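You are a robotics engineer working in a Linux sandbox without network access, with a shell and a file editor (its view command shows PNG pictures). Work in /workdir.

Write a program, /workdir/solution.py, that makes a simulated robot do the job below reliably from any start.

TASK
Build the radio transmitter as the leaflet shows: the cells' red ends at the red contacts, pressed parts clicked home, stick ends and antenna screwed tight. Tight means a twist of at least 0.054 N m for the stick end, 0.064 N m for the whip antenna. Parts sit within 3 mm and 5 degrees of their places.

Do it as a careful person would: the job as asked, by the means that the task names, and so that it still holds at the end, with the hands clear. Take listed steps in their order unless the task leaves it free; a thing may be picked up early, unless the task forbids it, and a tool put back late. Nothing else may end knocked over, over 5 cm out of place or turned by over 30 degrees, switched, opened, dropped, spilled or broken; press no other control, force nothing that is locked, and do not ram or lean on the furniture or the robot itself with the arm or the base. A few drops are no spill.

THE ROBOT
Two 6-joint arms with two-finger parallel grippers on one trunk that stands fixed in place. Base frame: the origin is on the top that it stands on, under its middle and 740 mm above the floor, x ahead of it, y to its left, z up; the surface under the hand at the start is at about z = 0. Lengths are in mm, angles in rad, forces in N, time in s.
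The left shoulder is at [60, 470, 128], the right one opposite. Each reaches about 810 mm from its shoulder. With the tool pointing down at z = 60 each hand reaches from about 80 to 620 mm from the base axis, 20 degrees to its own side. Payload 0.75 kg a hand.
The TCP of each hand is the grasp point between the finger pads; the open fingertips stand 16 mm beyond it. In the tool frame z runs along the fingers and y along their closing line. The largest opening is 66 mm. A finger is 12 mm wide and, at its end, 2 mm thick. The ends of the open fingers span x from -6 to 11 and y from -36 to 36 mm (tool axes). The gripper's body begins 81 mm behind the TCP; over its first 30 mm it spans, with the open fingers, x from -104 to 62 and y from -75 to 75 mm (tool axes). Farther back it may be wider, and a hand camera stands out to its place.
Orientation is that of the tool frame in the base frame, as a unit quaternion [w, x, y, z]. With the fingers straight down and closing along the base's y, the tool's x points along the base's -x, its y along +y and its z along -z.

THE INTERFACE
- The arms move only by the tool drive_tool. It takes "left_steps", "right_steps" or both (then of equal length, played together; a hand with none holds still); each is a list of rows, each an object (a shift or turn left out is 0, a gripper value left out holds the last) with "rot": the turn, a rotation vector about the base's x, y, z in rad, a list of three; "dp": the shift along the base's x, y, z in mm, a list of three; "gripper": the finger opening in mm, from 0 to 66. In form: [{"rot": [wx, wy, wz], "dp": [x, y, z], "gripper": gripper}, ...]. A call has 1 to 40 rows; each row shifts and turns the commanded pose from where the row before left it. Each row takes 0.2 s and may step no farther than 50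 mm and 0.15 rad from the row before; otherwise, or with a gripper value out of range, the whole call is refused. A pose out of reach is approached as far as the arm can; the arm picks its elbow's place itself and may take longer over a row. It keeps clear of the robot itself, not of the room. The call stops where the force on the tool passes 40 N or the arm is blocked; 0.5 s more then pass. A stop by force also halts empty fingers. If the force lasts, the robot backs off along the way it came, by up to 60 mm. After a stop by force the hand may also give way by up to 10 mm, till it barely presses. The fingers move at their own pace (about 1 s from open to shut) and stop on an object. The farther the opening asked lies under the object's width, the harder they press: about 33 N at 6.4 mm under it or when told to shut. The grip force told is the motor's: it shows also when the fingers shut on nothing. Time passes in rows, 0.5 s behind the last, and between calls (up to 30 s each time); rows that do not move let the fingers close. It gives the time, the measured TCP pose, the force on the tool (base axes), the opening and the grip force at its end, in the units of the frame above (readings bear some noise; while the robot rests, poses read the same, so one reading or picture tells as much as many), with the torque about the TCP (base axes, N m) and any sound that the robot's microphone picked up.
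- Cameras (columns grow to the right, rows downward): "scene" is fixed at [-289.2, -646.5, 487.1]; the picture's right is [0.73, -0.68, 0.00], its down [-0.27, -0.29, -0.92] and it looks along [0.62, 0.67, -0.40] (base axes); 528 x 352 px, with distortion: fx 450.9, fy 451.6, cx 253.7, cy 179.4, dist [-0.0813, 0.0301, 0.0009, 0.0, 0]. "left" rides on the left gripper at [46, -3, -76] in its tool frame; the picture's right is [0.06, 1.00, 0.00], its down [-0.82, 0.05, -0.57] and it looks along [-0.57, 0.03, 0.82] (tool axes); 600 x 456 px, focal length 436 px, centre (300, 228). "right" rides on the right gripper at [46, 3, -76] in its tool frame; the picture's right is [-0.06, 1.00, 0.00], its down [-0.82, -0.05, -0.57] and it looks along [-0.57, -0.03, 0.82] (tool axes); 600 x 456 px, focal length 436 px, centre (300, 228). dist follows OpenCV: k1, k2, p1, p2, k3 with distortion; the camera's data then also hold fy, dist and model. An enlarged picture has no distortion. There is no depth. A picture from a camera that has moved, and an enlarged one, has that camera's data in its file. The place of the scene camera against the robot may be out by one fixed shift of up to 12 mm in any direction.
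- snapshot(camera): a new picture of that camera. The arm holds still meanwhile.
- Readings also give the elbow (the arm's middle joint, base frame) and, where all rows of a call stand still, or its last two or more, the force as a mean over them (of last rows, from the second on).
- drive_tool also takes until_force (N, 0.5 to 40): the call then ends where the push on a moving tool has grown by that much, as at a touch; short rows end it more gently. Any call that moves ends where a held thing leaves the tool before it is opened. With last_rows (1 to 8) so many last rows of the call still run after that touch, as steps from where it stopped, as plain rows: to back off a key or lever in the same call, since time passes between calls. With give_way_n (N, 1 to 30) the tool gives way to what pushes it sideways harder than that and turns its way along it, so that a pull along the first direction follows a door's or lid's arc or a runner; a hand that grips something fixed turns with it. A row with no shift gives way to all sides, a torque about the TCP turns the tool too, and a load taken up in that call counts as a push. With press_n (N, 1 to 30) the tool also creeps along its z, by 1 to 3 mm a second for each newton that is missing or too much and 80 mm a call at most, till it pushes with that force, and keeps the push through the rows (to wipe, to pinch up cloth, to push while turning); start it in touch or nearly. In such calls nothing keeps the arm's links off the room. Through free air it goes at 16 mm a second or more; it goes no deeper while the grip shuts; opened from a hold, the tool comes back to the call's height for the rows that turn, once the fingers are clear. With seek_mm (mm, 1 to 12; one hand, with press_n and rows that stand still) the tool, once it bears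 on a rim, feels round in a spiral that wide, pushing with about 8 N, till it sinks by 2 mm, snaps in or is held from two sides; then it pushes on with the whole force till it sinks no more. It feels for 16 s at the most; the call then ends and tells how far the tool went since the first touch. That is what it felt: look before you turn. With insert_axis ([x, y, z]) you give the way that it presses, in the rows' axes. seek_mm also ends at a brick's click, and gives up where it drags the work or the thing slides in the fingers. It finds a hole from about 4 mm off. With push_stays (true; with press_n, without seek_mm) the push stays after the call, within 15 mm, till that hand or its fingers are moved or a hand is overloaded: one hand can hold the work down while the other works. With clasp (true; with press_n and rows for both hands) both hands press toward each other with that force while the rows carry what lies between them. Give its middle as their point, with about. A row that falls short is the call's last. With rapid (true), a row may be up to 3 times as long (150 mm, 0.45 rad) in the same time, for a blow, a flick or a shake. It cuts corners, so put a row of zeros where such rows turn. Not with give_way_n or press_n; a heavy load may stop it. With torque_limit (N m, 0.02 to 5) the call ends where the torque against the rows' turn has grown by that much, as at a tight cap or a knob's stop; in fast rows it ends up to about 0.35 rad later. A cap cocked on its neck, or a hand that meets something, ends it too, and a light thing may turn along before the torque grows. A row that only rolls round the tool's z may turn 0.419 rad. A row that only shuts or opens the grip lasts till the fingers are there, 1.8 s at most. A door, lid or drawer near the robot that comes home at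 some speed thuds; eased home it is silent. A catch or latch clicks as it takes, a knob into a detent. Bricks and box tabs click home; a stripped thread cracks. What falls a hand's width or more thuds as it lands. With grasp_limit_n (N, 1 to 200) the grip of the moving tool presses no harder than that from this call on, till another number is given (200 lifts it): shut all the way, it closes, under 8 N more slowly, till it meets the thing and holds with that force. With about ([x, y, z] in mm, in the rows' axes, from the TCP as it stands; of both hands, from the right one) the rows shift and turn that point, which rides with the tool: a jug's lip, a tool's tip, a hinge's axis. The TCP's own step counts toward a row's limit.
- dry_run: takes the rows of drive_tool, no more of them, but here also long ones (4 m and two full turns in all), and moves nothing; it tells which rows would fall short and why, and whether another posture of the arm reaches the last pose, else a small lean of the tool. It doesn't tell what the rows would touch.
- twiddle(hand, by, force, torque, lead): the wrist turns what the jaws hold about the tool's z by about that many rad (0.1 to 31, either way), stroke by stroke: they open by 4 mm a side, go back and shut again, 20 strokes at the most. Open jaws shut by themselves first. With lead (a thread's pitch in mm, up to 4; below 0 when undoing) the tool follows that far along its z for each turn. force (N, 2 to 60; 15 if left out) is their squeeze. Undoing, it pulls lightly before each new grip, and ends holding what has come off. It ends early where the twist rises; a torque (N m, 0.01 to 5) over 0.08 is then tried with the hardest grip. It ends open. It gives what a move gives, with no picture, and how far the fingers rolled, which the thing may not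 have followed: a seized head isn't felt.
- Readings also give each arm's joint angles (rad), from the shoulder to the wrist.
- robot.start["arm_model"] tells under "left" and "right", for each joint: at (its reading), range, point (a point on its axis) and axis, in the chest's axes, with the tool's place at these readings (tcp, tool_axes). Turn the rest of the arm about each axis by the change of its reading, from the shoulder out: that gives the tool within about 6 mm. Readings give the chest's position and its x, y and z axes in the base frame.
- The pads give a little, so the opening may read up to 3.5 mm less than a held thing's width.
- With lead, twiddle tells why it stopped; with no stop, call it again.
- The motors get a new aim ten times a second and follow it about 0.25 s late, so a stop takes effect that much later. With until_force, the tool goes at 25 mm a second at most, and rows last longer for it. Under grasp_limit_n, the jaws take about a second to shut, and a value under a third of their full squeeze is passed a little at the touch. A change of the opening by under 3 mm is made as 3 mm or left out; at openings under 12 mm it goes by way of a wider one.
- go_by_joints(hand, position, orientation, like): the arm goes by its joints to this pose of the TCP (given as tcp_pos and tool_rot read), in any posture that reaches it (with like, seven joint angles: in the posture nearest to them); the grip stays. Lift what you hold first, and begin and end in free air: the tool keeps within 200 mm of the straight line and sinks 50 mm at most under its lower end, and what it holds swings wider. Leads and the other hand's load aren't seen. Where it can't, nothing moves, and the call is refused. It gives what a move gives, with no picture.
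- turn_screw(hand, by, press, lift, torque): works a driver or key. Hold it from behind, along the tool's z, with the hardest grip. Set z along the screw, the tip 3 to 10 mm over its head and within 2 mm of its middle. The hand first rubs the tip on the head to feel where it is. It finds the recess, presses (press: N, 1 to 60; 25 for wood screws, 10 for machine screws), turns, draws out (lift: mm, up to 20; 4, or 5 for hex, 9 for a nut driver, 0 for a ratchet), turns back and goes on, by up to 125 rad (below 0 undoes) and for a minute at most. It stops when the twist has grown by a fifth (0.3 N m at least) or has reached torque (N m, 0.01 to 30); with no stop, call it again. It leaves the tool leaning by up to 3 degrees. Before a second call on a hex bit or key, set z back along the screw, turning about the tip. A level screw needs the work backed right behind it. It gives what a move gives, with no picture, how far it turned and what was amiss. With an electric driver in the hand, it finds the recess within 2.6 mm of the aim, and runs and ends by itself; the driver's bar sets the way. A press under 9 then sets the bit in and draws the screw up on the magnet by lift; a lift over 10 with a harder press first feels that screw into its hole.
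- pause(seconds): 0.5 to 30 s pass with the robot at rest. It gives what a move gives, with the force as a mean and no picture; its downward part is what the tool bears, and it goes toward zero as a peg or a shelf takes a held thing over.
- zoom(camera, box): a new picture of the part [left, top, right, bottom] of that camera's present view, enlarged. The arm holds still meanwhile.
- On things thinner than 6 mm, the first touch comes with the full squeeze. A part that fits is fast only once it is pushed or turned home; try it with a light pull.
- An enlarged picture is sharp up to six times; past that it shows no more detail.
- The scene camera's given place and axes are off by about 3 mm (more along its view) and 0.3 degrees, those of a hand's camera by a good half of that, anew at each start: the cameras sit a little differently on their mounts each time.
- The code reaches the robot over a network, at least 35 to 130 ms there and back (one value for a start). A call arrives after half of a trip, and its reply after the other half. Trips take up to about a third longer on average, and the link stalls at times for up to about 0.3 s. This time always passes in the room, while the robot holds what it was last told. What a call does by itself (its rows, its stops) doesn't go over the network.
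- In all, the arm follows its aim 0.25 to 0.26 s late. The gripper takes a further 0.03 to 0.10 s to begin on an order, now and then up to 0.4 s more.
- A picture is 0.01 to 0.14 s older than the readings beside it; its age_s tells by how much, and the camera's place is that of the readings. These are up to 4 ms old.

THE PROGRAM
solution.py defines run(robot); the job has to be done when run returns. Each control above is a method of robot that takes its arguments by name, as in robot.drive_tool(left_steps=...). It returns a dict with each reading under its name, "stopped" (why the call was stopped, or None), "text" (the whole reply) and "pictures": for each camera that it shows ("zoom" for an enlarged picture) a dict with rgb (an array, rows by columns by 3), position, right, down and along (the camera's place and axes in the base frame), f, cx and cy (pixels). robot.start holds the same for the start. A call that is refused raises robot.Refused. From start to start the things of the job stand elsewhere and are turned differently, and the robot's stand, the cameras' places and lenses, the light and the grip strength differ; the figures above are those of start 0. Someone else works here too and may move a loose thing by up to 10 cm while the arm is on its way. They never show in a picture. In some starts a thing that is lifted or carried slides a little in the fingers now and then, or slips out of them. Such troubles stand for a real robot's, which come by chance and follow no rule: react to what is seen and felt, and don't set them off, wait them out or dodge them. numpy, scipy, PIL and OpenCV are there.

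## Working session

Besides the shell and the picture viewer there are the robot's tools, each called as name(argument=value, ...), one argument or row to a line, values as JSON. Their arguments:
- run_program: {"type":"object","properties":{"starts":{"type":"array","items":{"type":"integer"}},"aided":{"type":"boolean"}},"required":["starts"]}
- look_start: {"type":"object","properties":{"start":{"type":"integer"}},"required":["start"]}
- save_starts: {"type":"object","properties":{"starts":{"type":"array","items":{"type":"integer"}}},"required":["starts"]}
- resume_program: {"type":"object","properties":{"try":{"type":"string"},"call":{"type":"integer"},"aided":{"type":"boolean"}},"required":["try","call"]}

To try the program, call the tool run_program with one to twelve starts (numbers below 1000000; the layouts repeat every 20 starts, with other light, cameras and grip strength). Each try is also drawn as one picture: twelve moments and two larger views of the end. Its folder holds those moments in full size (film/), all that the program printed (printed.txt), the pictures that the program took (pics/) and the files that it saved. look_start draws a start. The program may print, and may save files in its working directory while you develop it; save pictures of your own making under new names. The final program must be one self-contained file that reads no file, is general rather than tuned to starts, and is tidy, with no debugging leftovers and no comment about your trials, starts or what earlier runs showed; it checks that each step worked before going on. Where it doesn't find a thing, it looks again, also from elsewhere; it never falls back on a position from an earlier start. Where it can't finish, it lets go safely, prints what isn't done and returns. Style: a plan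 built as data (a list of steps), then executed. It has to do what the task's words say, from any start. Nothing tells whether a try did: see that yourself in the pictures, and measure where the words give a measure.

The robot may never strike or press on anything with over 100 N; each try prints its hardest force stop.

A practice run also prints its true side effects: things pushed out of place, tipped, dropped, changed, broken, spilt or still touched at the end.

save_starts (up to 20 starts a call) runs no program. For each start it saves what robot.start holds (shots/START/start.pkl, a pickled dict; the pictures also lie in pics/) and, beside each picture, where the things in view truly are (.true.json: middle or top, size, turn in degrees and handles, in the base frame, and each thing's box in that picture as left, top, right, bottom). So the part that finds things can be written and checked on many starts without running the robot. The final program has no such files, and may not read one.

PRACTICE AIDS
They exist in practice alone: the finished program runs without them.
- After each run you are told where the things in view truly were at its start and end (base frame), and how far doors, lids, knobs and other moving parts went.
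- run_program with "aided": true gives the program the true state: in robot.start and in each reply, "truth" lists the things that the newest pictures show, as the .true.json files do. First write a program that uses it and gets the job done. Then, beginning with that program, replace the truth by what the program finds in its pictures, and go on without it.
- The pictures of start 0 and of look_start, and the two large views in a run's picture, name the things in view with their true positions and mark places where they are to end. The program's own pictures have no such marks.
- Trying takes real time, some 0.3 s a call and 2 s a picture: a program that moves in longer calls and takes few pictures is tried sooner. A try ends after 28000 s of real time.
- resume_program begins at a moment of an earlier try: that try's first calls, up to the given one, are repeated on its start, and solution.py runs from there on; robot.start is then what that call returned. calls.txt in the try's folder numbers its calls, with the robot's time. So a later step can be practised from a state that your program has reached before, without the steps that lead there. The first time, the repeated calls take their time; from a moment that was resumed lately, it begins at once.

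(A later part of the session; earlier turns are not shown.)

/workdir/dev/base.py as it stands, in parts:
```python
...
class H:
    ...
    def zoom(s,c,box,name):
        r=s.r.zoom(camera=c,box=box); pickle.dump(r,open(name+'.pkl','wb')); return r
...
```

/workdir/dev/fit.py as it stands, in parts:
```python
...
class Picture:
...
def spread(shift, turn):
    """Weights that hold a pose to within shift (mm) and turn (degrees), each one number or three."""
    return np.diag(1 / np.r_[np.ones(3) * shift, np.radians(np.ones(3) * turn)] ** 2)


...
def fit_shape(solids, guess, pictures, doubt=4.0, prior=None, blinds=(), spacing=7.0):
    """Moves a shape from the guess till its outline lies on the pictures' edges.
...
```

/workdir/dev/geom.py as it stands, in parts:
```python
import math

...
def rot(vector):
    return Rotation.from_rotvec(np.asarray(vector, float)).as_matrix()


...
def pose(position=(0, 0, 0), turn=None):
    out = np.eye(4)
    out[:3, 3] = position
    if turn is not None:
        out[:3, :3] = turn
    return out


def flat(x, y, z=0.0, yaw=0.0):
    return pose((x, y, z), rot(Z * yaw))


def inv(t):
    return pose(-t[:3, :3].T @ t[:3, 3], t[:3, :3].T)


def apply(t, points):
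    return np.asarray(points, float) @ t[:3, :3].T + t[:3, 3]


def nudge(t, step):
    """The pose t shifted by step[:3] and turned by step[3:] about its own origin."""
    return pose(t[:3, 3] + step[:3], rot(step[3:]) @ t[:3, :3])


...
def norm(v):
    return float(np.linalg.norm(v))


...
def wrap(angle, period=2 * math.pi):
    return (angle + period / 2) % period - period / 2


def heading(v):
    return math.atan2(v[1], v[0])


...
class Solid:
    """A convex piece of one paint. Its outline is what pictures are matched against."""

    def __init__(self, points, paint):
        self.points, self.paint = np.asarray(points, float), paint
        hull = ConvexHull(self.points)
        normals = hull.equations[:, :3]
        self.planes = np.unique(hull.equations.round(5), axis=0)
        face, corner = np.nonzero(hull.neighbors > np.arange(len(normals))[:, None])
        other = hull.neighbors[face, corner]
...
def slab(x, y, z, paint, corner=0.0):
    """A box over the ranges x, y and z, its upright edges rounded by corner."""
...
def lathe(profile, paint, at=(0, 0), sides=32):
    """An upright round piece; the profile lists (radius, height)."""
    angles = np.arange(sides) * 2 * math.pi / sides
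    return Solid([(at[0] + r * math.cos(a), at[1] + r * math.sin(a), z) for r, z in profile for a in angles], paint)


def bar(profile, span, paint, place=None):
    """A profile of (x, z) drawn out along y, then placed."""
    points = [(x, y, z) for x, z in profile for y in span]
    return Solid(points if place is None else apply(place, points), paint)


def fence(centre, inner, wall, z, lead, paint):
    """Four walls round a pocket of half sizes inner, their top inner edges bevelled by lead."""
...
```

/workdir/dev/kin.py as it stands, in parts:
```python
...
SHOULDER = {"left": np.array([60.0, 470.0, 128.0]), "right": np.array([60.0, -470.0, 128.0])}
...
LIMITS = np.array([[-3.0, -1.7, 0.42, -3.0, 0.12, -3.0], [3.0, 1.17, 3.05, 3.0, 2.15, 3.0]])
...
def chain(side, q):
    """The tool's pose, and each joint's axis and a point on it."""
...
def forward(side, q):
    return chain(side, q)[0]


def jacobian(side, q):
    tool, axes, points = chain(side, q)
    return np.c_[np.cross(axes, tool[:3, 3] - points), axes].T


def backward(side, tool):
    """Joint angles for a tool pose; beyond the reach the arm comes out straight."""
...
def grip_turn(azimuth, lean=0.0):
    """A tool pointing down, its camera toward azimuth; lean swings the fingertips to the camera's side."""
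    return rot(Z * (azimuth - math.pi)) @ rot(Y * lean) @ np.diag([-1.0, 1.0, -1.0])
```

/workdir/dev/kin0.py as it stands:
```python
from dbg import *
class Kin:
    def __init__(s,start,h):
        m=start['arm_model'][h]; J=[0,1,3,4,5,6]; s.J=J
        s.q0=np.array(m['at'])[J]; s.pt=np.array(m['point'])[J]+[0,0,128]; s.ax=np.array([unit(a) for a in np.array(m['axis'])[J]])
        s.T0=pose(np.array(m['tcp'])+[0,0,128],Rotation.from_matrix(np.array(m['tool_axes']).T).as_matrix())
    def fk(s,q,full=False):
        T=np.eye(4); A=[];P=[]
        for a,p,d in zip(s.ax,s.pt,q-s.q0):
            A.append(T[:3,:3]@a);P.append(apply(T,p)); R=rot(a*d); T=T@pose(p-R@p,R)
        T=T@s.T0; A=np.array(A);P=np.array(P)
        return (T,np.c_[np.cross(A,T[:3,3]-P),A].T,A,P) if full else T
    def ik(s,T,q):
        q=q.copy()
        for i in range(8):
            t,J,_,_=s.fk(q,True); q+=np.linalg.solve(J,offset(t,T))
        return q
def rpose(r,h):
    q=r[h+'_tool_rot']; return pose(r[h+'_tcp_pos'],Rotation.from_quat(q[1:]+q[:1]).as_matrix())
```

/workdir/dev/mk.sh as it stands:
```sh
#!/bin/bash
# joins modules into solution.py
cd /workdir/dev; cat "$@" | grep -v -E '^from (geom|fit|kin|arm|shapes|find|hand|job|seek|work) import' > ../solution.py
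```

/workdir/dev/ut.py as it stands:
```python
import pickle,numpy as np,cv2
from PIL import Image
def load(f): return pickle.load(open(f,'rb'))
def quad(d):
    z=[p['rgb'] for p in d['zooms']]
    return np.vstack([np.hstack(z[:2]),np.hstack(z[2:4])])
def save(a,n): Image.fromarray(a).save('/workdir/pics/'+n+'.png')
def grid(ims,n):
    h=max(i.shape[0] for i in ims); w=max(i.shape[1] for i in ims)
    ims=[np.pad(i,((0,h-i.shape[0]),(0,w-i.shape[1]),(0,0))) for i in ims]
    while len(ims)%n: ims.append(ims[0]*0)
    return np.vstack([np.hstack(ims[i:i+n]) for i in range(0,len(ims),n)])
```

```bash
cd /workdir/dev; cat k3.py | head -50; python3 - <<'E'
from ut import *
np.set_printoptions(precision=5,suppress=True,linewidth=200)
print(load('dq_006_start0_left.pkl'),load('dq_006_start0_right.pkl'))
d=load('../runs/005_start0/red0.pkl'); print({k:v for k,v in d['pic'].items() if k!='rgb'}); print([{k:v for k,v in z.items() if k in('f','cx','cy')} for z in d['zooms']]); print(d['truth'][:3]); print(d['read'].keys())
print(load('case_par2.pkl')[0])
E
ls ../runs/005_start0/*.pkl | xargs -n1 basename | tr '\n' ' '
```

```text
from kin0 import *
from k2 import grav
np.set_printoptions(precision=2,suppress=True,linewidth=200)
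D=load('k1.pkl')
for run,h in [('006_start0','left'),('006_start0','right')]:
    dq,g,q=load(f'dq_{run}_{h}.pkl'); dq-=np.median(dq,0)
    print(run,h); 
    for j in (3,4):
        o=np.argsort(g[:22,j]); print(' j',j,'tau',g[o,j],'\n     dq',dq[o,j])
    print(' sd',dq[:22].std(0),'sd small',dq[22:].std(0))
for (run,h),(st,Tc,L) in D.items():
    K=Kin(st,h); L=L[22:]
    T=[rpose(l[1],h) for l in L]; m=inv(T[0])@L[0][3]
    e=np.array([offset(t,inv(l[2].at)@inv(m)@np.eye(4)) for t,l in zip(T,L)])
    tr=np.array([(Tc@inv(l[2].at)@inv(m))[:3,3]-t[:3,3] for t,l in zip(T,L)])
    print(run,h,'true-read sd',tr.std(0),'range',np.ptp(tr,axis=0))
# tracking error per joint
for run,h in [('006_start0','left'),('006_start8','right')]:
    st,Tc,L=D[run,h]; K=Kin(st,h); L=L[22:]
    c=np.array([t for t in st['truth'] if 'case' in t['name']][0]['centre']); d=c-[60,470 if h=='left' else -470,0]; back=np.arctan2(-d[1],-d[0])
    R=rot([0,0,back-np.pi])@np.diag([-1.,1,-1]); p=c+R[:,0]*30; p[2]=95
    seq=[[0,0,0]]*2
    for a in np.eye(3): seq+=[list(a)]*4+[list(-a)]*4
    q00=None
    for l,dp in zip(L,seq):
        p=p+dp; qr=np.array(l[1][h+'_joint angles'])[K.J]; T,J,_,_=K.fk(qr,True)
        W=np.vstack([J[:3]/.08,np.eye(6)/.0003]); qr=qr+np.linalg.lstsq(W,np.r_[(np.array(l[1][h+'_tcp_pos'])-T[:3,3])/.08,np.zeros(6)],rcond=None)[0]
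        qc=K.ik(pose(p,R),qr); q00=qr if q00 is None else q00
        print(np.array(dp).astype(int),((qr-q00)*1e3).round(1),((qc-qr)*1e3).round(1))
(array([[ 0.97886,  0.88798, -0.80278, -3.61592,  0.76524,  0.98741],
       [ 0.99632,  0.75291, -0.671  , -3.66808,  0.61016,  1.12074],
       [ 1.07678,  0.85348, -0.8465 , -3.65365,  0.79008,  1.08659],
       [ 1.32396,  0.6789 , -0.6029 , -3.97342,  0.55932,  1.53871],
       [ 1.09547,  1.02074, -1.2459 , -3.62537,  1.07585,  1.38628],
       [ 0.9819 ,  1.30283, -1.6418 , -3.6405 ,  1.21516,  0.92182],
       [ 0.98681,  0.7347 , -0.67644, -3.53438,  0.64902,  1.08609],
       [ 1.07426,  0.78158, -0.80072, -3.64867,  0.70405,  1.1578 ],
       [ 0.45749,  1.5015 , -2.19431, -3.04431,  1.32666,  0.04739],
       [ 1.12192,  1.05154, -1.22256, -3.78731,  1.00219,  1.09656],
       [ 0.95294,  0.99731, -1.08606, -3.59903,  0.88652,  1.05884],
       [ 1.06022,  1.046  , -1.14956, -3.69187,  1.03099,  1.20306],
       [ 0.94639,  0.83549, -0.88922, -3.50595,  0.73371,  1.11263],
       [ 0.99536,  1.36619, -1.93878, -3.67286,  1.43297,  0.81931],
       [ 1.28449,  0.82457, -0.80302, -3.9538 ,  0.76308,  1.51659],
       [ 1.1093 ,  0.92695, -1.05401, -3.7129 ,  0.92587,  1.11586],
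       [ 0.93488,  0.54642, -0.29961, -3.55834,  0.28937,  1.029  ],
       [ 1.21465,  0.85408, -0.90824, -3.83142,  0.80684,  1.30576],
       [ 1.36644,  0.67098, -0.58157, -3.93236,  0.50478,  1.45503],
       [ 1.37271,  0.66353, -0.49357, -4.03207,  0.49284,  1.69465],
       [ 0.97493,  0.80213, -0.8377 , -3.56541,  0.75164,  1.07431],
       [ 1.28066,  0.79402, -0.72694, -3.91785,  0.65017,  1.52207],
       [ 1.094  ,  0.77895, -0.81196, -3.73123,  0.69888,  1.17476],
       [ 1.11492,  0.7925 , -0.83308, -3.75195,  0.72826,  1.21211],
       [ 1.11115,  0.81337, -0.85751, -3.75213,  0.74167,  1.20732],
       [ 1.10946,  0.7984 , -0.81655, -3.73094,  0.73437,  1.20642],
       [ 1.04235,  0.90313, -1.01184, -3.62494,  0.89434,  1.089  ],
       [ 1.02986,  0.88554, -0.98307, -3.62941,  0.87174,  1.09693],
       [ 1.11059,  0.87409, -0.95835, -3.79404,  0.82222,  1.1793 ],
       [ 1.10139,  0.86314, -0.93309, -3.79189,  0.80447,  1.17188],
       [ 1.11052,  0.86708, -0.95288, -3.78229,  0.83809,  1.24854],
       [ 1.12598,  0.87533, -0.95133, -3.71976,  0.87114,  1.22343],
       [ 1.15149,  0.83491, -0.87909, -3.78703,  0.76625,  1.26435],
       [ 1.15647,  0.84593, -0.88733, -3.77781,  0.81177,  1.32708],
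       [ 1.09706,  0.86283, -0.88772, -3.69132,  0.80919,  1.15142],
       [ 1.10579,  0.85081, -0.85396, -3.75234,  0.7579 ,  1.20689],
       [ 1.10884,  0.86952, -0.9191 , -3.75026,  0.81617,  1.14877],
       [ 1.09886,  0.85246, -0.89444, -3.7391 ,  0.79041,  1.13352],
       [ 1.06622,  0.90665, -0.99209, -3.6677 ,  0.9085 ,  1.08589],
       [ 1.12227,  0.91124, -1.02413, -3.73379,  0.95737,  1.15081],
       [ 1.09355,  0.84246, -0.90346, -3.70065,  0.87185,  1.17122],
       [ 1.10484,  0.85141, -0.87842, -3.70066,  0.74888,  1.17953],
       [ 1.09662,  0.90811, -0.97834, -3.69773,  0.89199,  1.16933],
       [ 1.07261,  0.89824, -0.96933, -3.66158,  0.87454,  1.13262],
       [ 1.06676,  0.88603, -0.95722, -3.65569,  0.85146,  1.12765],
       [ 1.06863,  0.86679, -0.92463, -3.64887,  0.8183 ,  1.12993],
       [ 1.09145,  0.91556, -0.96634, -3.67803,  0.84368,  1.15532],
       [ 1.10948,  0.94267, -1.00186, -3.71112,  0.89296,  1.18228]]), array([[ 0.     ,  6.38131,  4.05828,  0.00002, -0.02779, -0.     ],
       [ 0.     ,  7.48352,  4.06069, -0.00072, -0.01796,  0.     ],
       [ 0.     ,  7.40425,  3.98724, -0.00064, -0.02651, -0.     ],
       [ 0.     ,  7.35199,  3.98517, -0.01336, -0.00278,  0.     ],
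       [ 0.     ,  8.53859,  3.94409, -0.19075, -0.13136, -0.00003],
       [ 0.     ,  8.50869,  4.08969,  0.23837, -0.00347, -0.00004],
       [ 0.     ,  7.7668 ,  4.04664, -0.15958, -0.05708, -0.00004],
       [ 0.     ,  7.81728,  4.03405, -0.00428, -0.00883, -0.     ],
       [ 0.     ,  8.36796,  4.04602,  0.36293, -0.03357, -0.00006],
       [ 0.     ,  8.43818,  4.16334,  0.23225,  0.0559 , -0.00005],
       [ 0.     ,  8.25072,  3.93762,  0.21006, -0.11876, -0.00002],
       [ 0.     ,  7.94335,  4.07484, -0.1078 , -0.02181, -0.00003],
       [ 0.     ,  8.0841 ,  4.09026, -0.00214, -0.01433,  0.     ],
       [ 0.     ,  9.36185,  3.90605,  0.30064, -0.18399, -0.00002],
       [ 0.     ,  7.73923,  3.97748,  0.00252, -0.02584,  0.     ],
       [ 0.     ,  8.20901,  3.98631,  0.08472, -0.07652, -0.     ],
       [ 0.     ,  6.97094,  4.06421,  0.00237, -0.02533, -0.     ],
       [ 0.     ,  7.78339,  4.02203, -0.00018, -0.01457,  0.     ],
       [ 0.     ,  7.48688,  4.08621, -0.10108,  0.01463,  0.00002],
       [ 0.     ,  6.79737,  4.03188, -0.00161, -0.02264,  0.     ],
       [ 0.     ,  8.32128,  4.08451, -0.00124, -0.01482,  0.     ],
       [ 0.     ,  7.71732,  4.00258, -0.00031, -0.03042,  0.00001],
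       [ 0.     ,  7.62712,  3.90173, -0.00166, -0.01243,  0.     ],
       [ 0.     ,  7.62572,  3.9008 , -0.00165, -0.01243,  0.     ],
       [ 0.     ,  7.62323,  3.90011, -0.00166, -0.01243,  0.     ],
       [ 0.     ,  7.62682,  3.90055, -0.00165, -0.01243,  0.     ],
       [ 0.     ,  7.61663,  3.89946,  0.00245, -0.01141, -0.     ],
       [ 0.     ,  7.62022,  3.89989,  0.00246, -0.0114 , -0.     ],
       [ 0.     ,  7.62223,  3.8997 ,  0.00039, -0.0119 ,  0.     ],
       [ 0.     ,  7.62404,  3.89992,  0.00039, -0.0119 ,  0.     ],
       [ 0.     ,  7.62521,  3.89967,  0.00038, -0.0119 ,  0.     ],
       [ 0.     ,  7.62585,  3.8998 ,  0.00116, -0.01056, -0.     ],
       [ 0.     ,  7.62885,  3.89858,  0.00036, -0.0119 ,  0.     ],
       [ 0.     ,  7.62027,  3.89131,  0.00085, -0.0141 ,  0.     ],
       [ 0.     ,  7.60334,  3.87623,  0.00178, -0.01846, -0.     ],
       [ 0.     ,  7.59746,  3.87025,  0.00102, -0.01982,  0.     ],
       [ 0.     ,  7.59219,  3.86757,  0.00101, -0.0198 ,  0.     ],
       [ 0.     ,  7.59378,  3.86818,  0.00101, -0.0198 ,  0.     ],
       [ 0.     ,  7.58989,  3.86929,  0.00179, -0.01846, -0.     ],
       [ 0.     ,  7.60209,  3.88078,  0.00085, -0.01409,  0.     ],
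       [ 0.     ,  7.60913,  3.88169,  0.00133, -0.01629,  0.     ],
       [ 0.     ,  7.61357,  3.88735,  0.00133, -0.01629,  0.     ],
       [ 0.     ,  7.60797,  3.88705,  0.00133, -0.01629,  0.     ],
       [ 0.     ,  7.6068 ,  3.88533,  0.0018 , -0.01847, -0.     ],
       [ 0.     ,  7.6084 ,  3.88592,  0.0018 , -0.01847, -0.     ],
       [ 0.     ,  7.61093,  3.88662,  0.00179, -0.01847, -0.     ],
       [ 0.     ,  7.60878,  3.8891 ,  0.00132, -0.01629,  0.     ],
       [ 0.     ,  7.60887,  3.89107,  0.00084, -0.0141 ,  0.     ]]), array([[ 1.15204,  0.16369,  1.50529, -0.00002,  1.50776,  0.08519],
       [ 1.29777,  0.3492 ,  1.33677,  0.0009 ,  1.47799,  1.49128],
       [ 1.16072,  0.34817,  1.43487,  0.00087,  1.39207,  0.19493],
       [ 1.04597,  0.33931,  1.47182,  0.0177 ,  1.33416, -0.46193],
       [ 1.04612,  0.57391,  1.12257,  0.24511,  1.61254,  1.02286],
       [ 1.18434,  0.53752,  0.97158, -0.30706,  1.64022, -1.70627],
       [ 1.14607,  0.40277,  1.19858,  0.20285,  1.61287,  1.38249],
       [ 1.17403,  0.41438,  1.33181,  0.00562,  1.40645,  0.79006],
       [ 1.32333,  0.5179 ,  0.98584, -0.48076,  1.69426, -1.51612],
       [ 1.16509,  0.5085 ,  1.05189, -0.29828,  1.508  , -1.91884],
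       [ 1.20539,  0.51613,  0.9216 , -0.28333,  1.86594, -1.11938],
       [ 1.20531,  0.43024,  1.21046,  0.13672,  1.52769,  1.66004],
       [ 1.28361,  0.45387,  1.14145,  0.00259,  1.56401,  1.83584],
       [ 1.25913,  0.77693,  0.79541, -0.40254,  1.82409, -1.06922],
       [ 1.10084,  0.41042,  1.38436, -0.00347,  1.37963, -0.52238],
       [ 1.1003 ,  0.49818,  1.21904, -0.10858,  1.5209 , -0.95607],
       [ 1.24239,  0.26005,  1.39989, -0.00295,  1.51343,  1.02539],
       [ 1.01871,  0.41035,  1.3444 ,  0.00002,  1.40546, -0.72984],
       [ 0.87645,  0.34528,  1.35836,  0.13008,  1.41847, -1.22972],
       [ 1.03353,  0.23636,  1.49276,  0.00192,  1.44125, -0.58075],
       [ 1.27271,  0.50095,  1.12613,  0.00154,  1.53291,  1.51042],
       [ 1.01847,  0.40178,  1.3577 ,  0.00003,  1.42068, -1.28787],
       [ 1.11566,  0.40373,  1.47388,  0.00227,  1.27979, -0.01295],
       [ 1.11557,  0.40365,  1.47472,  0.00227,  1.27904, -0.01305],
       [ 1.11567,  0.40331,  1.4756 ,  0.00227,  1.27849, -0.01295],
       [ 1.11537,  0.40389,  1.47468,  0.00226,  1.27884, -0.01324],
       [ 1.11668,  0.40222,  1.47804, -0.00341,  1.27585, -0.00304],
       [ 1.11638,  0.4028 ,  1.47711, -0.00341,  1.2762 , -0.00334],
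       [ 1.11469,  0.40321,  1.47647, -0.00055,  1.27707, -0.00482],
       [ 1.11479,  0.4035 ,  1.476  , -0.00055,  1.27724, -0.00472],
       [ 1.11557,  0.40376,  1.47593, -0.00054,  1.27705, -0.00395],
       [ 1.11729,  0.40385,  1.47681, -0.00162,  1.27438, -0.0019 ],
       [ 1.11693,  0.40463,  1.47594, -0.00052,  1.27618, -0.00259],
       [ 1.11713,  0.40439,  1.48021, -0.00119,  1.27491, -0.00324],
       [ 1.11802,  0.40405,  1.4889 , -0.00249,  1.27205, -0.00089],
       [ 1.1166 ,  0.40407,  1.49242, -0.00144,  1.27023, -0.00369],
       [ 1.11651,  0.40359,  1.49494, -0.00143,  1.26816, -0.00272],
       [ 1.1166 ,  0.40377,  1.4943 , -0.00143,  1.26863, -0.00263],
       [ 1.11716,  0.40285,  1.4954 , -0.00252,  1.26675, -0.00173],
       [ 1.11618,  0.40298,  1.48983, -0.0012 ,  1.26668, -0.00313],
       [ 1.11715,  0.40411,  1.4863 , -0.00186,  1.27185, -0.00302],
       [ 1.11704,  0.40388,  1.48211, -0.00186,  1.27628, -0.00313],
       [ 1.11724,  0.40291,  1.48331, -0.00186,  1.27604, -0.00293],
       [ 1.11773,  0.40301,  1.48285, -0.00251,  1.27916, -0.00226],
       [ 1.11782,  0.4032 ,  1.4822 , -0.00251,  1.27963, -0.00216],
       [ 1.11821,  0.40353,  1.48131, -0.0025 ,  1.28018, -0.00178],
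       [ 1.11783,  0.40268,  1.48193, -0.00184,  1.27765, -0.00236],
       [ 1.11754,  0.40234,  1.48244, -0.00118,  1.27473, -0.00284]])) (array([[ 0.07139, -1.32033,  2.47265,  2.20214, -3.72134, -1.23766],
       [ 0.31349, -1.32585,  2.5424 ,  1.69987, -3.66459, -1.18711],
       [ 0.31392, -0.96484,  1.61744,  1.80062, -3.27371, -1.12323],
       [ 0.48855, -1.10914,  2.04612,  1.55399, -3.60011, -0.9761 ],
       [ 0.17752, -1.38976,  2.41416,  1.90132, -3.71166, -1.30779],
       [ 0.37676, -0.63415,  1.24678,  1.5721 , -2.96261, -0.95676],
       [ 0.22417, -0.84202,  1.3231 ,  1.7554 , -3.05722, -1.15866],
       [ 0.20963, -0.81666,  1.41222,  1.95241, -3.10613, -1.26664],
       [ 0.3203 , -1.27676,  2.38749,  1.73842, -3.78694, -1.09002],
       [ 0.19307, -1.14528,  1.98319,  1.92554, -3.48496, -1.27247],
       [ 0.25525, -0.86861,  1.46859,  1.81991, -3.17723, -1.17486],
       [ 0.49445, -0.90266,  1.41666,  1.76475, -3.0728 , -0.93978],
       [ 0.29256, -1.53496,  2.93911,  1.73157, -4.00351, -1.17198],
       [ 0.22954, -1.11778,  2.12943,  1.83525, -3.5333 , -1.11871],
       [ 0.15748, -1.06   ,  1.74351,  1.97406, -3.20529, -1.28306],
       [-0.18838, -2.22308,  4.34635,  2.10775, -4.40273, -2.68547],
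       [ 0.14999, -1.39663,  2.46639,  1.98196, -3.78517, -1.27623],
       [ 0.38739, -1.08446,  1.81309,  1.64532, -3.33038, -1.04307],
       [ 0.41049, -0.92955,  1.47786,  1.73511, -3.11215, -0.99333],
       [ 0.27554, -1.09774,  2.07904,  1.80192, -3.64802, -1.18867],
       [ 0.23994, -0.91584,  1.69041,  1.81504, -3.3156 , -1.10407],
       [ 0.21831, -1.07867,  1.77375,  1.89423, -3.36643, -1.3521 ],
       [ 0.26853, -0.98897,  1.80791,  1.7089 , -3.47261, -1.08959],
       [ 0.26567, -1.00562,  1.83503,  1.72255, -3.50581, -1.09766],
       [ 0.25944, -1.0163 ,  1.85374,  1.71308, -3.51281, -1.09427],
       [ 0.22031, -0.94163,  1.70556,  1.77872, -3.36733, -1.22253],
       [ 0.22369, -0.91971,  1.64442,  1.76735, -3.34002, -1.20674],
       [ 0.2228 , -0.94547,  1.6758 ,  1.7672 , -3.37091, -1.20069],
       [ 0.22268, -0.93827,  1.67434,  1.7712 , -3.38794, -1.20621],
       [ 0.22315, -0.94937,  1.69385,  1.7742 , -3.41281, -1.20882],
       [ 0.24401, -1.02587,  1.86982,  1.76525, -3.53365, -1.18504],
       [ 0.23857, -1.01959,  1.85629,  1.76777, -3.52049, -1.18779],
       [ 0.26389, -0.91494,  1.67458,  1.72368, -3.30554, -1.09329],
       [ 0.2004 , -0.89893,  1.65268,  1.80403, -3.30245, -1.17507],
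       [ 0.24642, -0.96364,  1.77889,  1.73029, -3.44046, -1.11322],
       [ 0.25406, -0.94885,  1.76248,  1.72418, -3.43906, -1.10552],
       [ 0.24434, -0.93131,  1.71277,  1.73774, -3.3809 , -1.11655],
       [ 0.2425 , -0.92382,  1.7159 ,  1.7486 , -3.39123, -1.12784],
       [ 0.22501, -0.96222,  1.73626,  1.75788, -3.38554, -1.13594],
       [ 0.25303, -0.91971,  1.65638,  1.66734, -3.29404, -1.10102],
       [ 0.25351, -0.91251,  1.64283,  1.6742 , -3.28315, -1.1037 ],
       [ 0.21392, -0.97586,  1.75635,  1.77656, -3.39334, -1.16577],
       [ 0.20316, -1.02505,  1.82476,  1.81222, -3.48616, -1.18381],
       [ 0.2107 , -0.92256,  1.59414,  1.80001, -3.24444, -1.17435],
       [ 0.20175, -0.94456,  1.63415,  1.80822, -3.2668 , -1.18138],
       [ 0.20464, -0.94862,  1.64678,  1.80004, -3.28365, -1.17835],
       [ 0.20304, -0.97572,  1.68721,  1.81403, -3.3458 , -1.18938],
       [ 0.20758, -0.92845,  1.65773,  1.75817, -3.3019 , -1.16998]]), array([[ 0.     ,  9.22193,  3.97468,  0.10555, -0.1298 ,  0.00005],
       [ 0.     ,  9.49211,  4.07053,  0.00272, -0.01699, -0.00001],
       [ 0.     ,  8.22863,  4.0716 ,  0.00004, -0.02922, -0.00001],
       [ 0.     ,  8.37985,  4.08659,  0.00028, -0.01341, -0.00001],
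       [ 0.     ,  8.69857,  4.09639,  0.00187, -0.00946,  0.00001],
       [ 0.     ,  8.51447,  4.10352,  0.09851,  0.01225, -0.00001],
       [ 0.     ,  7.88002,  4.04987, -0.0664 ,  0.08096, -0.00002],
       [ 0.     ,  8.41575,  4.04125, -0.00041, -0.01407, -0.00001],
       [ 0.     ,  9.04276,  4.09343,  0.00226, -0.01232, -0.00001],
       [ 0.     ,  8.41767,  4.0732 , -0.00078, -0.03015,  0.00002],
       [ 0.     ,  8.34489,  4.01917, -0.00033, -0.01931,  0.00001],
       [ 0.     ,  7.30506,  4.07127,  0.00118, -0.02694, -0.00001],
       [ 0.     ,  9.41667,  4.07435,  0.00077, -0.01414, -0.00001],
       [ 0.     ,  9.41934,  4.0943 ,  0.00015, -0.01087, -0.00001],
       [ 0.     ,  8.35143,  4.07523,  0.00184, -0.03012,  0.00002],
       [ 0.     ,  9.43948,  4.00462, -0.41846, -0.01344, -0.00004],
       [ 0.     ,  9.02643,  4.0701 , -0.00094, -0.03177,  0.00002],
       [ 0.     ,  8.19035,  4.06686,  0.00048, -0.02993,  0.     ],
       [ 0.     ,  7.68925,  4.05734,  0.00096, -0.0292 , -0.00001],
       [ 0.     ,  9.07156,  4.08236, -0.00017, -0.01563, -0.00001],
       [ 0.     ,  9.06486,  4.06937,  0.00085, -0.03403, -0.00002],
       [ 0.     ,  8.07894,  4.07649, -0.01691, -0.00232,  0.     ],
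       [ 0.     ,  8.78726,  4.02335, -0.00178, -0.01982,  0.     ],
       [ 0.     ,  8.78993,  4.02363, -0.00177, -0.01982,  0.     ],
       [ 0.     ,  8.7938 ,  4.02382, -0.00178, -0.01982,  0.     ],
       [ 0.     ,  8.78944,  4.02436, -0.00093, -0.01849,  0.     ],
       [ 0.     ,  8.78873,  4.02406, -0.0009 , -0.01849,  0.     ],
       [ 0.     ,  8.79152,  4.02414, -0.0009 , -0.01849,  0.     ],
       [ 0.     ,  8.79896,  4.02449, -0.0009 , -0.01849,  0.     ],
       [ 0.     ,  8.80163,  4.02477, -0.0009 , -0.01849,  0.     ],
       [ 0.     ,  8.80941,  4.02601, -0.00089, -0.01849,  0.     ],
       [ 0.     ,  8.81129,  4.02621, -0.00089, -0.01849,  0.     ],
       [ 0.     ,  8.80435,  4.02748, -0.00135, -0.01629,  0.     ],
       [ 0.     ,  8.8177 ,  4.03135, -0.00051, -0.01496,  0.     ],
       [ 0.     ,  8.8445 ,  4.03206, -0.00136, -0.01629,  0.     ],
       [ 0.     ,  8.84444,  4.03268, -0.00136, -0.01629,  0.     ],
       [ 0.     ,  8.84682,  4.03251, -0.00137, -0.01629,  0.     ],
       [ 0.     ,  8.84682,  4.03251, -0.00137, -0.01629,  0.     ],
       [ 0.     ,  8.84494,  4.02739, -0.00093, -0.01849,  0.     ],
       [ 0.     ,  8.836  ,  4.02179, -0.00179, -0.01981,  0.     ],
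       [ 0.     ,  8.83425,  4.02138, -0.00179, -0.01981,  0.     ],
       [ 0.     ,  8.83785,  4.02098, -0.00049, -0.02069,  0.     ],
       [ 0.     ,  8.84051,  4.01927, -0.00005, -0.02288,  0.     ],
       [ 0.     ,  8.82981,  4.01768, -0.00005, -0.02288,  0.     ],
       [ 0.     ,  8.83156,  4.01809, -0.00006, -0.02288,  0.     ],
       [ 0.     ,  8.83144,  4.01829, -0.00006, -0.02288,  0.     ],
       [ 0.     ,  8.8341 ,  4.01858, -0.00005, -0.02288,  0.     ],
       [ 0.     ,  8.82895,  4.01825, -0.0005 , -0.02069,  0.     ]]), array([[ 1.17749,  0.72286,  0.84179, -0.13598,  1.74311, -0.76386],
       [ 1.25028,  0.7677 ,  0.70854, -0.0029 ,  1.68687,  1.55008],
       [ 1.21778,  0.4853 ,  1.13501,  0.00008,  1.55866,  0.48852],
       [ 1.28332,  0.51216,  1.00524,  0.00008,  1.64147,  1.06394],
       [ 1.07366,  0.57551,  0.99332, -0.00301,  1.58479, -1.13535],
       [ 1.33789,  0.53587,  1.12257, -0.12516,  1.46725,  1.16633],
       [ 1.05936,  0.4231 ,  1.40855,  0.09231,  1.20672, -0.58759],
       [ 1.2576 ,  0.52847,  1.19933,  0.00092,  1.43194,  0.9815 ],
       [ 1.27558,  0.65175,  0.92585, -0.00227,  1.57951,  1.72628],
       [ 1.09189,  0.52241,  1.08321,  0.00035,  1.57413, -1.04192],
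       [ 1.13678,  0.51865,  1.23352, -0.00015,  1.41406, -0.77872],
       [ 1.22958,  0.31606,  1.31569, -0.00142,  1.54437,  0.40342],
       [ 1.23982,  0.74697,  0.7318 , -0.00041,  1.68075,  1.54216],
       [ 1.29101,  0.74253,  0.80998,  0.00039,  1.60274,  1.78731],
       [ 1.04487,  0.50876,  1.07762, -0.00299,  1.59319, -1.27242],
       [ 0.89769,  0.77124,  0.65167,  0.57519,  1.76667,  1.56563],
       [ 1.07299,  0.65335,  0.96148,  0.00053,  1.5669 , -1.11544],
       [ 1.11962,  0.47878,  1.15842, -0.00081,  1.54268, -0.0462 ],
       [ 1.20534,  0.38669,  1.28111, -0.00113,  1.51116,  0.43752],
       [ 1.27229,  0.66092,  0.97172,  0.00079,  1.52855,  1.8661 ],
       [ 1.28385,  0.66238,  0.94293, -0.00066,  1.57956,  1.03223],
       [ 1.08484,  0.45552,  1.23016,  0.02109,  1.45922, -0.59402],
       [ 1.16929,  0.61028,  1.13545,  0.00211,  1.42142, -0.0069 ],
       [ 1.16919,  0.6108 ,  1.13453,  0.00211,  1.42181, -0.007  ],
       [ 1.16934,  0.6116 ,  1.13346,  0.00211,  1.42208, -0.00685],
       [ 1.16853,  0.61053,  1.13565,  0.00102,  1.41929, -0.00471],
       [ 1.16724,  0.61044,  1.13614,  0.00099,  1.41888, -0.006  ],
       [ 1.16713,  0.61103,  1.13545,  0.00098,  1.41899, -0.0061 ],
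       [ 1.16701,  0.61259,  1.1334 ,  0.00098,  1.41947, -0.00623],
       [ 1.1669 ,  0.61311,  1.13249,  0.00098,  1.41987, -0.00633],
       [ 1.1666 ,  0.61455,  1.1293 ,  0.00097,  1.42162, -0.00663],
       [ 1.16667,  0.61492,  1.12865,  0.00097,  1.42189, -0.00655],
       [ 1.16696,  0.61312,  1.13177,  0.00156,  1.41781, -0.00637],
       [ 1.16797,  0.6152 ,  1.12607,  0.00047,  1.41976, -0.00518],
       [ 1.16734,  0.62095,  1.11736,  0.00157,  1.42438, -0.00598],
       [ 1.16777,  0.6208 ,  1.11661,  0.00158,  1.42528, -0.00555],
       [ 1.16827,  0.62137,  1.1163 ,  0.00159,  1.42503, -0.00505],
       [ 1.16827,  0.62137,  1.1163 ,  0.00159,  1.42503, -0.00505],
       [ 1.16882,  0.62209,  1.11981,  0.00103,  1.42357, -0.00441],
       [ 1.16858,  0.62134,  1.12656,  0.00213,  1.41923, -0.00484],
       [ 1.16851,  0.62105,  1.12742,  0.00213,  1.41867, -0.00492],
       [ 1.16915,  0.62193,  1.12588,  0.00046,  1.42042, -0.004  ],
       [ 1.16932,  0.6229 ,  1.12423, -0.00011,  1.42387, -0.00373],
       [ 1.1693 ,  0.62088,  1.12845, -0.00011,  1.42167, -0.00376],
       [ 1.16937,  0.62118,  1.12759, -0.00011,  1.42223, -0.00368],
       [ 1.16937,  0.62111,  1.12738, -0.00011,  1.42252, -0.00368],
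       [ 1.16927,  0.62163,  1.12645, -0.00011,  1.42292, -0.00378],
       [ 1.16938,  0.62057,  1.13098,  0.00046,  1.41668, -0.00377]]))
{'position': array([ 391.8, -194.9,  219.9]), 'right': array([ 0.0485,  0.9978, -0.0472]), 'down': array([ 0.9988, -0.0482,  0.0064]), 'along': array([ 0.0042, -0.0473, -0.9988]), 'f': 436.0, 'cx': 300.0, 'cy': 228.0, 'age_s': 0.033}
[{'f': 1000.0, 'cx': 300.0, 'cy': 228.0}]
[{'name': 'transmitter case', 'centre': [273.0, 32.0, 22.0], 'size': [188.0, 132.0, 43.0], 'yaw': 84.0, 'tilt': 0, 'foot_top_z': [0.0, 43.0]}, {'name': 'red gimbal', 'centre': [395.0, -198.0, 28.0], 'size': [46.0, 46.0, 44.0], 'yaw': -90.0, 'tilt': 0, 'foot_top_z': [6.0, 50.0]}, {'name': 'blue gimbal', 'centre': [318.0, -327.0, 28.0], 'size': [46.0, 46.0, 44.0], 'yaw': 140.0, 'tilt': 0, 'foot_top_z': [6.0, 50.0]}]
dict_keys(['stopped', 'time', 'left_tcp_pos', 'left_tool_rot', 'left_contact_force', 'left_torque', 'left_width', 'left_finger_force', 'left_joint angles', 'left_elbow', 'right_tcp_pos', 'right_tool_rot', 'right_contact_force', 'right_torque', 'right_width', 'right_finger_force', 'right_joint angles', 'right_elbow', 'chest position', 'chest axes', 'truth'])
{'bx': np.float64(81.88777077197967), 'by': np.float64(59.91317991162985), 'zb': np.float64(6.453218993916472), 'yg': np.float64(19.950169386444394), 'fi': np.float64(23.411874208268777), 'fw': np.float64(2.696118575230937), 'zf': np.float64(14.558341821855748), 'ym': np.float64(15.9790958294151), 'mx': np.float64(14.503218328059752), 'my': np.float64(18.478161999795223), 'mw': np.float64(2.604672986436719), 'zm': np.float64(11.483738037693456), 'X0': np.float64(88.17386908139254), 'Y0': np.float64(66.02186530720117), 'wt': np.float64(2.0627950671315745), 'zr': np.float64(30.098228667897704), 'xs': np.float64(73.96782752965949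), 'ys': np.float64(54.05659758003045), 'rs': np.float64(2.7561722148868224), 'zs': np.float64(42.778423383559506), 'cn': np.float64(33.14210311364654), 'ct': np.float64(4.443419127654416), 'zc': np.float64(25.50407162037384), 'cl': np.float64(1.712521852456157), 'cw': np.float64(8.033188194080271), 'xc': np.float64(42.01482851071149), 'yc': np.float64(-37.951997248778014), 'kn': np.float64(9.258112822196237), 'kt': np.float64(3.239512634175871), 'zk': np.float64(21.77810822940174), 'kw': np.float64(2.925725851306116), 'kx': np.float64(21.95126505994891), 'zkb': np.float64(10.23508865398607), 'ya': np.float64(54.017655055773574), 'ra': np.float64(4.7678883262573635), 'za0': np.float64(35.087558806591495), 'rb': np.float64(3.0803297122685214), 'za': np.float64(42.925652190127636)}
ant0.pkl ant1.pkl cell0.pkl cell1.pkl cell2.pkl knob0.pkl knob1.pkl module0.pkl module1.pkl module2.pkl plate0.pkl plate1.pkl plate2.pkl plate3.pkl plate4.pkl red0.pkl red1.pkl red2.pkl red3.pkl screen0.pkl screen1.pkl screen2.pkl stickly0.pkl stickly1.pkl stickly2.pkl stickly3.pkl stickly4.pkl stickup0.pkl stickup1.pkl 
```

```bash
cd /workdir/dev; cat > shapes.py <<'E'
from geom import *

# ---------------------------------------------------------------- the kit's shapes, each about the middle of its foot


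def case_floor():
    """What lies inside the open case."""
    solids = [slab((-82, 82), (-60, 60), (3, 6.5), "green"), slab((-10, 10), (25, 33), (6.5, 7), "blind")]
    solids += fence((0, 16), (14.5, 18.5), 2.6, (6.5, 11.5), (1.5, 2.5), "black")
    for side, paint in ((-1, "red"), (1, "blue")):
        solids += fence((50 * side, 20), (23.4, 23.4), 2.7, (6.5, 14.55), (1.5, 2.5), paint)
        for end, contact in ((1, "red"), (-1, "black")):
            solids.append(bar([(33.15, 6.5), (37.6, 6.5), (37.6, 25.5), (36.6, 25.5), (33.15, 23.8)], (-8, 8), contact,
                              flat(42 * side, -38, 0, (1 - end) * math.pi / 2)))
            x = 42 * side + 22 * end
            solids.append(slab((x - 3, x + 3), (-47.25, -28.75), (6.5, 10.25), "grey"))
            solids += [bar([(9.25, 6.5), (12.5, 6.5), (12.5, 21.8), (11.5, 21.8), (9.25, 18.8)], (-3, 3), "grey",
                           flat(x, -38, 0, k * math.pi / 2)) for k in (-1, 1)]
    return solids


def case_shell():
    """The case's walls and the three posts that stand out of it."""
    solids = [bar([(near - 3, 3), (near, 3), (near, 30), (near - 3, 30)], (8 - half, half - 8), "black",
                  flat(0, 0, 0, k * math.pi / 2)) for k, (near, half) in enumerate([(88, 66), (66, 88)] * 2)]
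    for side in (-1, 1):
        solids.append(slab(sorted((88 * side, 94 * side)), (-50, 42), (0, 28), "blind"))
        solids += [slab(sorted((80 * side, 88 * side)), sorted((58 * end, 66 * end)), (0, 30), "blind")
                   for end in (-1, 1)]
        solids += [lathe([(5.5, 6.5), (5.5, 30), (4, 35)], "blind", (74 * side, 54), 12),
                   lathe([(2.76, 30), (2.76, 41.8), (1.76, 42.8)], "steel", (74 * side, 54), 24)]
    return solids + [lathe([(6, 6.5), (6, 30)], "blind", (0, 54), 12), lathe([(4.77, 30), (4.77, 35.1)], "yellow", (0, 54), 24),
                     lathe([(3.08, 35.1), (3.08, 41.9), (2.08, 42.9)], "yellow", (0, 54), 24)]


FINGER = Solid([(-8, -2, 19), (14, -2, 19), (-8, 8, 19), (14, 8, 19), (-25, -2, -50), (28, -2, -50), (-25, 42, -50), (28, 42, -50)], "blind")
FINGERS = [FINGER, Solid(FINGER.points * (1, -1, 1), "blind")]
E
cat > arm.py <<'E'
from kin import *
from fit import *
from shapes import *

# ---------------------------------------------------------------- moving and looking

SAG = np.array([0, -15, -8, 0, 0, 0]) * 1e-3  # a resting joint's command minus its angle
PLAY = np.array([2, 9, 5, 2, 2.5, 2.5]) * 1e-3  # how far friction lets the command run ahead of that


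class Trouble(Exception):
    """A step did not go as it should."""


def turn_of(quaternion):
    return Rotation.from_quat(np.roll(quaternion, -1)).as_matrix()


def camera_of(data):
    axes = np.array([data["right"], data["down"], data["along"]]).T
    return pose(data["position"], Rotation.from_matrix(axes).as_matrix())


class Arm:
    """One arm with its camera. Poses are true ones: the readings put right by the calibration."""

    def __init__(self, robot, side):
        self.robot, self.side = robot, side
        self.bias, self.way = np.zeros(6), np.zeros(6)
        self.held, self.balance = None, np.ones(3)
        self.take(robot.start)
        self.read_mount = inv(forward(side, self.read)) @ camera_of(robot.start["pictures"][side])
        self.mount = self.read_mount

    def take(self, reply):
        side = self.side
        sign = 1 if side == "right" else -1
        q = np.array(reply[side + "_joint angles"])[[0, 1, 3, 4, 5, 6]] * (sign, 1, 1, sign, 1, sign)
        miss = np.r_[reply[side + "_tcp_pos"] - forward(side, q)[:3, 3], np.zeros(6)]
        self.read = q + np.linalg.lstsq(np.vstack([jacobian(side, q)[:3], 200 * np.eye(6)]), miss, rcond=None)[0]
        self.width, self.force = reply[side + "_width"], np.array(reply[side + "_contact_force"])
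        self.reply = reply
        return reply

    @property
    def tool(self):
        return forward(self.side, self.read + self.bias)

    @property
    def eye(self):
        return self.tool @ self.mount

    def margin(self, tool):
        """How far the joints are from their limits at a pose, in rad."""
        q = backward(self.side, tool) - self.bias
        return float(min((q - LIMITS[0]).min(), (LIMITS[1] - q).min()))

    def drive(self, rows, **options):
        return self.take(self.robot.drive_tool(**{self.side + "_steps": rows}, **options))

    def move(self, goal, pace=45.0, opening=None, **options):
        """One straight move, with each joint's sag and friction allowed for."""
        want = backward(self.side, goal) - self.bias

        def along(start, end, shares):
            a, b = forward(self.side, start)[:3, 3], forward(self.side, end)[:3, 3]
            return [pose(a + t * (b - a), forward(self.side, start + t * (end - start))[:3, :3]) for t in shares]

        arrival = want - backward(self.side, along(self.read, want, [0.8])[0])
        way = np.where(np.abs(want - self.read) > 6e-4, np.sign(arrival), self.way)
        start, end = self.read + SAG + PLAY * self.way, want + SAG + PLAY * way
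        steps = np.array([offset(a, b) for a, b in pairwise(along(start, end, np.linspace(0, 1, 9)))])
        count = int(8 * max(np.linalg.norm(steps[:, :3], axis=1).max() / pace,
                            np.linalg.norm(steps[:, 3:], axis=1).max() / 0.135)) + 1
        rows = [{"dp": list(step[:3]), "rot": list(step[3:])}
                for step in (offset(a, b) for a, b in pairwise(along(start, end, np.linspace(0, 1, count + 1))))]
        if opening is not None:
            rows[0]["gripper"] = float(opening)
        self.way = way
        rows.append({})
        for first in range(0, len(rows), 40):
            reply = self.drive(rows[first:first + 40], **options)
            if reply["stopped"]:
                break
        return reply

    def settle(self, goal, within=0.4, tries=6):
        """Moves till the tool lies at the goal; gives the distance left."""
        for _ in range(tries):
            miss = offset(self.tool, goal)
            if norm(miss[:3]) < within and norm(miss[3:]) < 0.004 + within / 100:
                break
            self.move(goal, pace=10)
        return norm(offset(self.tool, goal)[:3])

    def grip(self, opening, **options):
        self.drive([{"gripper": float(opening)}, {}], **options)

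    def picture(self, points=None):
        """A picture from the hand's camera, enlarged round the points if they are given."""
        if points is None:
            data = self.robot.snapshot(camera=self.side)["pictures"][self.side]
        else:
            lens = self.robot.start["pictures"][self.side]
            size = np.array(lens["rgb"].shape[1::-1], float)
            seen = apply(inv(self.eye), points)
            pixels = np.clip(lens["f"] * seen[:, :2] / np.maximum(seen[:, 2:], 1) + (lens["cx"], lens["cy"]), 0, size)
            half = size / 2 * np.clip((np.ptp(pixels, axis=0) / size).max(), 0.25, 1.0)
            middle = np.clip((pixels.min(0) + pixels.max(0)) / 2, half, size - half)
            box = [int(round(v)) for v in (*(middle - half), *(middle + half))]
            data = self.robot.zoom(camera=self.side, box=box)["pictures"]["zoom"]
        self.read = backward(self.side, camera_of(data) @ inv(self.read_mount))
        self.last = data
        return Picture(data, self.balance)

    def blinds(self):
        """The fingers, and what they hold, in the camera's frame."""
        tool = inv(self.mount)
        out = [([finger], tool @ flat(0, sign * self.width / 2)) for finger, sign in zip(FINGERS, (1, -1))]
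        return out + ([(self.held.solids, tool @ self.held.in_hand)] if self.held else [])


def calibrate(arms, sightings):
    """Finds the joints' bias and the cameras' mounts from sightings of the case, which lies flat on the table.

    A sighting is (arm, joint readings, fit, number of the place where the case stood). Gives those places.
    """
    numbers = sorted({s[3] for s in sightings})
    doubt = np.r_[np.tile(np.r_[np.radians([1, 1, 1.2, 3, 3, 3]), [1.5] * 3, [0.005] * 3], 2), 1.0,
                  np.tile([1e3, 1e3, 10], len(numbers))]
    values = np.zeros(len(doubt))
    for arm, read, found, number in sightings:
        case = forward(arm.side, read + arm.bias) @ arm.mount @ found.at
        k = 25 + 3 * numbers.index(number)
        values[k:k + 3] = *case[:2, 3], heading(case[:3, 0])
    for _ in range(6):
        weights, pull = np.diag(doubt ** -2.0), -values * doubt ** -2.0 * (np.arange(len(doubt)) < 25)
        for arm, read, found, number in sightings:
            i, k = 12 * arms.index(arm), 25 + 3 * numbers.index(number)
            tool, axes, points = chain(arm.side, read + values[i:i + 6])
            eye = tool @ nudge(arm.read_mount, values[i + 6:i + 12])
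            case, own = eye @ found.at, tool[:3, :3].T
            slope = np.zeros((6, len(doubt)))
            slope[:, i:i + 6] = np.c_[np.cross(axes, case[:3, 3] - points), axes].T
            slope[:3, i + 6:i + 9] = own.T
            slope[:, i + 9:i + 12] = np.c_[np.cross(own, case[:3, 3] - eye[:3, 3]), own].T
            slope[[2, 0, 1, 5], [24, k, k + 1, k + 2]] = -1
            miss = offset(case, flat(*values[k:k + 2], values[24], values[k + 2]))
            turn = np.kron(np.eye(2), eye[:3, :3])
            trust = np.linalg.inv(turn @ np.linalg.inv(found.weights) @ turn.T + np.linalg.inv(spread(0.3, 0.12)))
            trust /= 1 + max(0.0, miss @ trust @ miss / 20 - 1) * (_ > 2)
            weights += slope.T @ trust @ slope
            pull += slope.T @ trust @ miss
        values += np.linalg.solve(weights, pull)
    for i, arm in zip((0, 12), arms):
        arm.bias, arm.mount = values[i:i + 6], nudge(arm.read_mount, values[i + 6:i + 12])
    return {n: flat(*values[k:k + 2], values[24], values[k + 2]) for n, k in zip(numbers, range(25, len(doubt), 3))}
E
sed -i 's/^import math$/import math\nfrom itertools import pairwise/' geom.py; python3 --version
cat > e2.py <<'E'
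import pickle
def run(robot):
    np.set_printoptions(precision=2,suppress=True,linewidth=200)
    arms=[Arm(robot,'left'),Arm(robot,'right')]; L,R=arms
    log=open('log.txt','w'); P=lambda *a:print(*a,file=log,flush=True)
    tr=[t for t in robot.start['truth'] if 'case' in t['name']][0]
    case=flat(*tr['centre'][:2],0,math.radians(tr['yaw'])); CASE=case_floor()+case_shell()
    S=[]; shots=[]
    def aimed(arm,point,roll,lean,dist):
        back=heading(SHOULDER[arm.side]-point); T=pose(turn=grip_turn(back+roll,lean)); e=T@arm.mount
        T[:3,3]=point-e[:3,2]*dist-e[:3,3]; return T
    def park(a): a.move(pose((250,420*(1 if a is L else -1),220),grip_turn(math.pi)))
    def keep(a,name,pics):
        shots.append(dict(name=name,side=a.side,read=a.read.copy(),width=a.width,pics=pics,truth=robot.pause(seconds=.5).get('truth')))
    def sight(a,T,n,first=False):
        r=a.move(T); miss=offset(a.tool,T); pic=a.picture(); g=inv(a.eye)@case
        if first:
            best=None
            for dx in(0,-.06,.06):
                for dy in(0,-.06,.06):
                    f=fit_shape(CASE,pose(turn=rot([dx,dy,0]))@g,[pic],12,blinds=a.blinds(),spacing=10)
                    if best is None or f.share>best.share: best=f
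                if best.share>.6: break
            f=best
        else: f=fit_shape(CASE,g,[pic],6,blinds=a.blinds())
        P(a.side,'share',round(f.share,2),f.count,'pred',offset(g,f.at)*[1,1,1,57,57,57],'move',miss*[1,1,1,57,57,57],'reach' in r['text'])
        if f.share>.5: S.append((a,a.read.copy(),f,n))
        return f
    park(R)
    for a in arms:
        for k,(roll,lean,dist) in enumerate([(0,.6,280),(1.5,.5,220),(-1.5,.5,220),(0,.2,190),(2.4,.1,190),(-2.4,.1,190)]):
            T=aimed(a,case[:3,3]+Z*10,roll,lean,dist)
            if a.margin(T)<.05: P('skip',k); continue
            sight(a,T,0,k==0)
            if S: case=calibrate(arms,S)[0]
        sg=1 if a is L else -1
        for k,(x,y) in enumerate([(290,170),(290,340)] if a is L else [(290,-160),(290,-340)]):
            p=np.array([x,y,0.]); a.move(aimed(a,p,wrap(math.pi-heading(SHOULDER[a.side]-p)),.6,320)); pics=[]
            a.picture(); pics.append(a.last)
            for b in([0,0,300,228],[300,0,600,228],[0,228,300,456],[300,228,600,456]): pics.append(robot.zoom(camera=a.side,box=b)['pictures']['zoom'])
            keep(a,'survey',pics)
        park(a)
    P('case',case[:3,3],math.degrees(heading(case[:3,0])),tr)
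    # pinch the wall and move the case
    goal=flat(215,0,0,math.pi); best=None
    for a in arms:
        for wall in(-1,1):
            for flip in(0,math.pi):
                g=pose((0 if wall<0 else 28,wall*64.5,34),grip_turn(flip))
                q0,q1=backward(a.side,pose(Z*40)@case@g),backward(a.side,pose(Z*40)@goal@g)
                m=min(a.margin(pose(Z*40)@case@g),a.margin(pose(Z*40)@goal@g),1)-.03*abs(q1[5]-q0[5])-(wall>0)*.2
                if best is None or m>best[0]: best=m,a,g
    m,a,g=best; P('mover',a.side,m,g[:3,3])
    a.move(pose(Z*90)@case@g,opening=20); a.move(pose(Z*25)@case@g); P(a.settle(pose(Z*20)@case@g)); a.move(case@g,pace=10); P(a.settle(case@g))
    a.grip(0); P('width',a.width,a.force); a.picture(); keep(a,'pinch',[a.last])
    a.move(pose(Z*30)@case@g,pace=10); a.picture(); keep(a,'lift',[a.last]); P('lifted',a.width,a.force,offset(a.tool,pose(Z*30)@case@g),shots[-1]['truth'][:1])
    a.move(pose(Z*30)@goal@g,pace=20); a.move(pose(Z*8)@goal@g,pace=10);a.move(goal@g,pace=4); a.grip(20); a.move(pose(Z*90)@goal@g); park(a)
    case=goal
    for a in arms:
        for k,(roll,lean,dist) in enumerate([(0,.5,240),(1.2,0,190),(-1.2,0,190),(0,0,170),(2.5,.1,190),(-2.5,.1,190),(1.5,.6,190),(-1.5,.6,190)]):
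            T=aimed(a,case[:3,3]+Z*10,roll,lean,dist)
            if a.margin(T)<.05: P('skip',k); continue
            sight(a,T,1,k==0); case=calibrate(arms,S).get(1,case)
        P(a.side,np.degrees(a.bias),offset(a.read_mount,a.mount)*[1,1,1,57,57,57])
        sg=1 if a is L else -1
        a.move(pose((130,sg*130,120),grip_turn(sg*math.pi/2)))
        for w in(66,40,20):
            a.grip(w); pics=[]
            a.picture(); pics.append(a.last)
            for s in(-1,1): a.picture(apply(a.tool,[(-12,s*w/2-8,22),(15,s*w/2+8,-10)])); pics.append(a.last)
            keep(a,'fingers',pics)
        a.grip(66)
        rng=np.random.default_rng(1)
        for i in range(6):
            T=pose((rng.uniform(170,300),sg*rng.uniform(-30,200),100),grip_turn(sg*math.pi/2+rng.uniform(-1,1))); out=[]
            a.move(pose(Z*60)@T)
            for h in(25,10,3,0,0,0,0,0): a.move(pose(Z*h)@T,pace=15); e=offset(a.tool,pose(Z*h)@T); out.append(f'{norm(e[:2]):.1f}/{e[2]:.1f}/{norm(e[3:])*57:.1f}')
            P(*out)
        park(a)
    pickle.dump(dict(shots=shots,cal={a.side:(a.bias,a.mount) for a in arms},case=case,start=robot.start['truth']),open('shots.pkl','wb'))
E
./mk.sh geom.py kin.py fit.py shapes.py arm.py e2.py
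```

```text
Python 3.13.15
```

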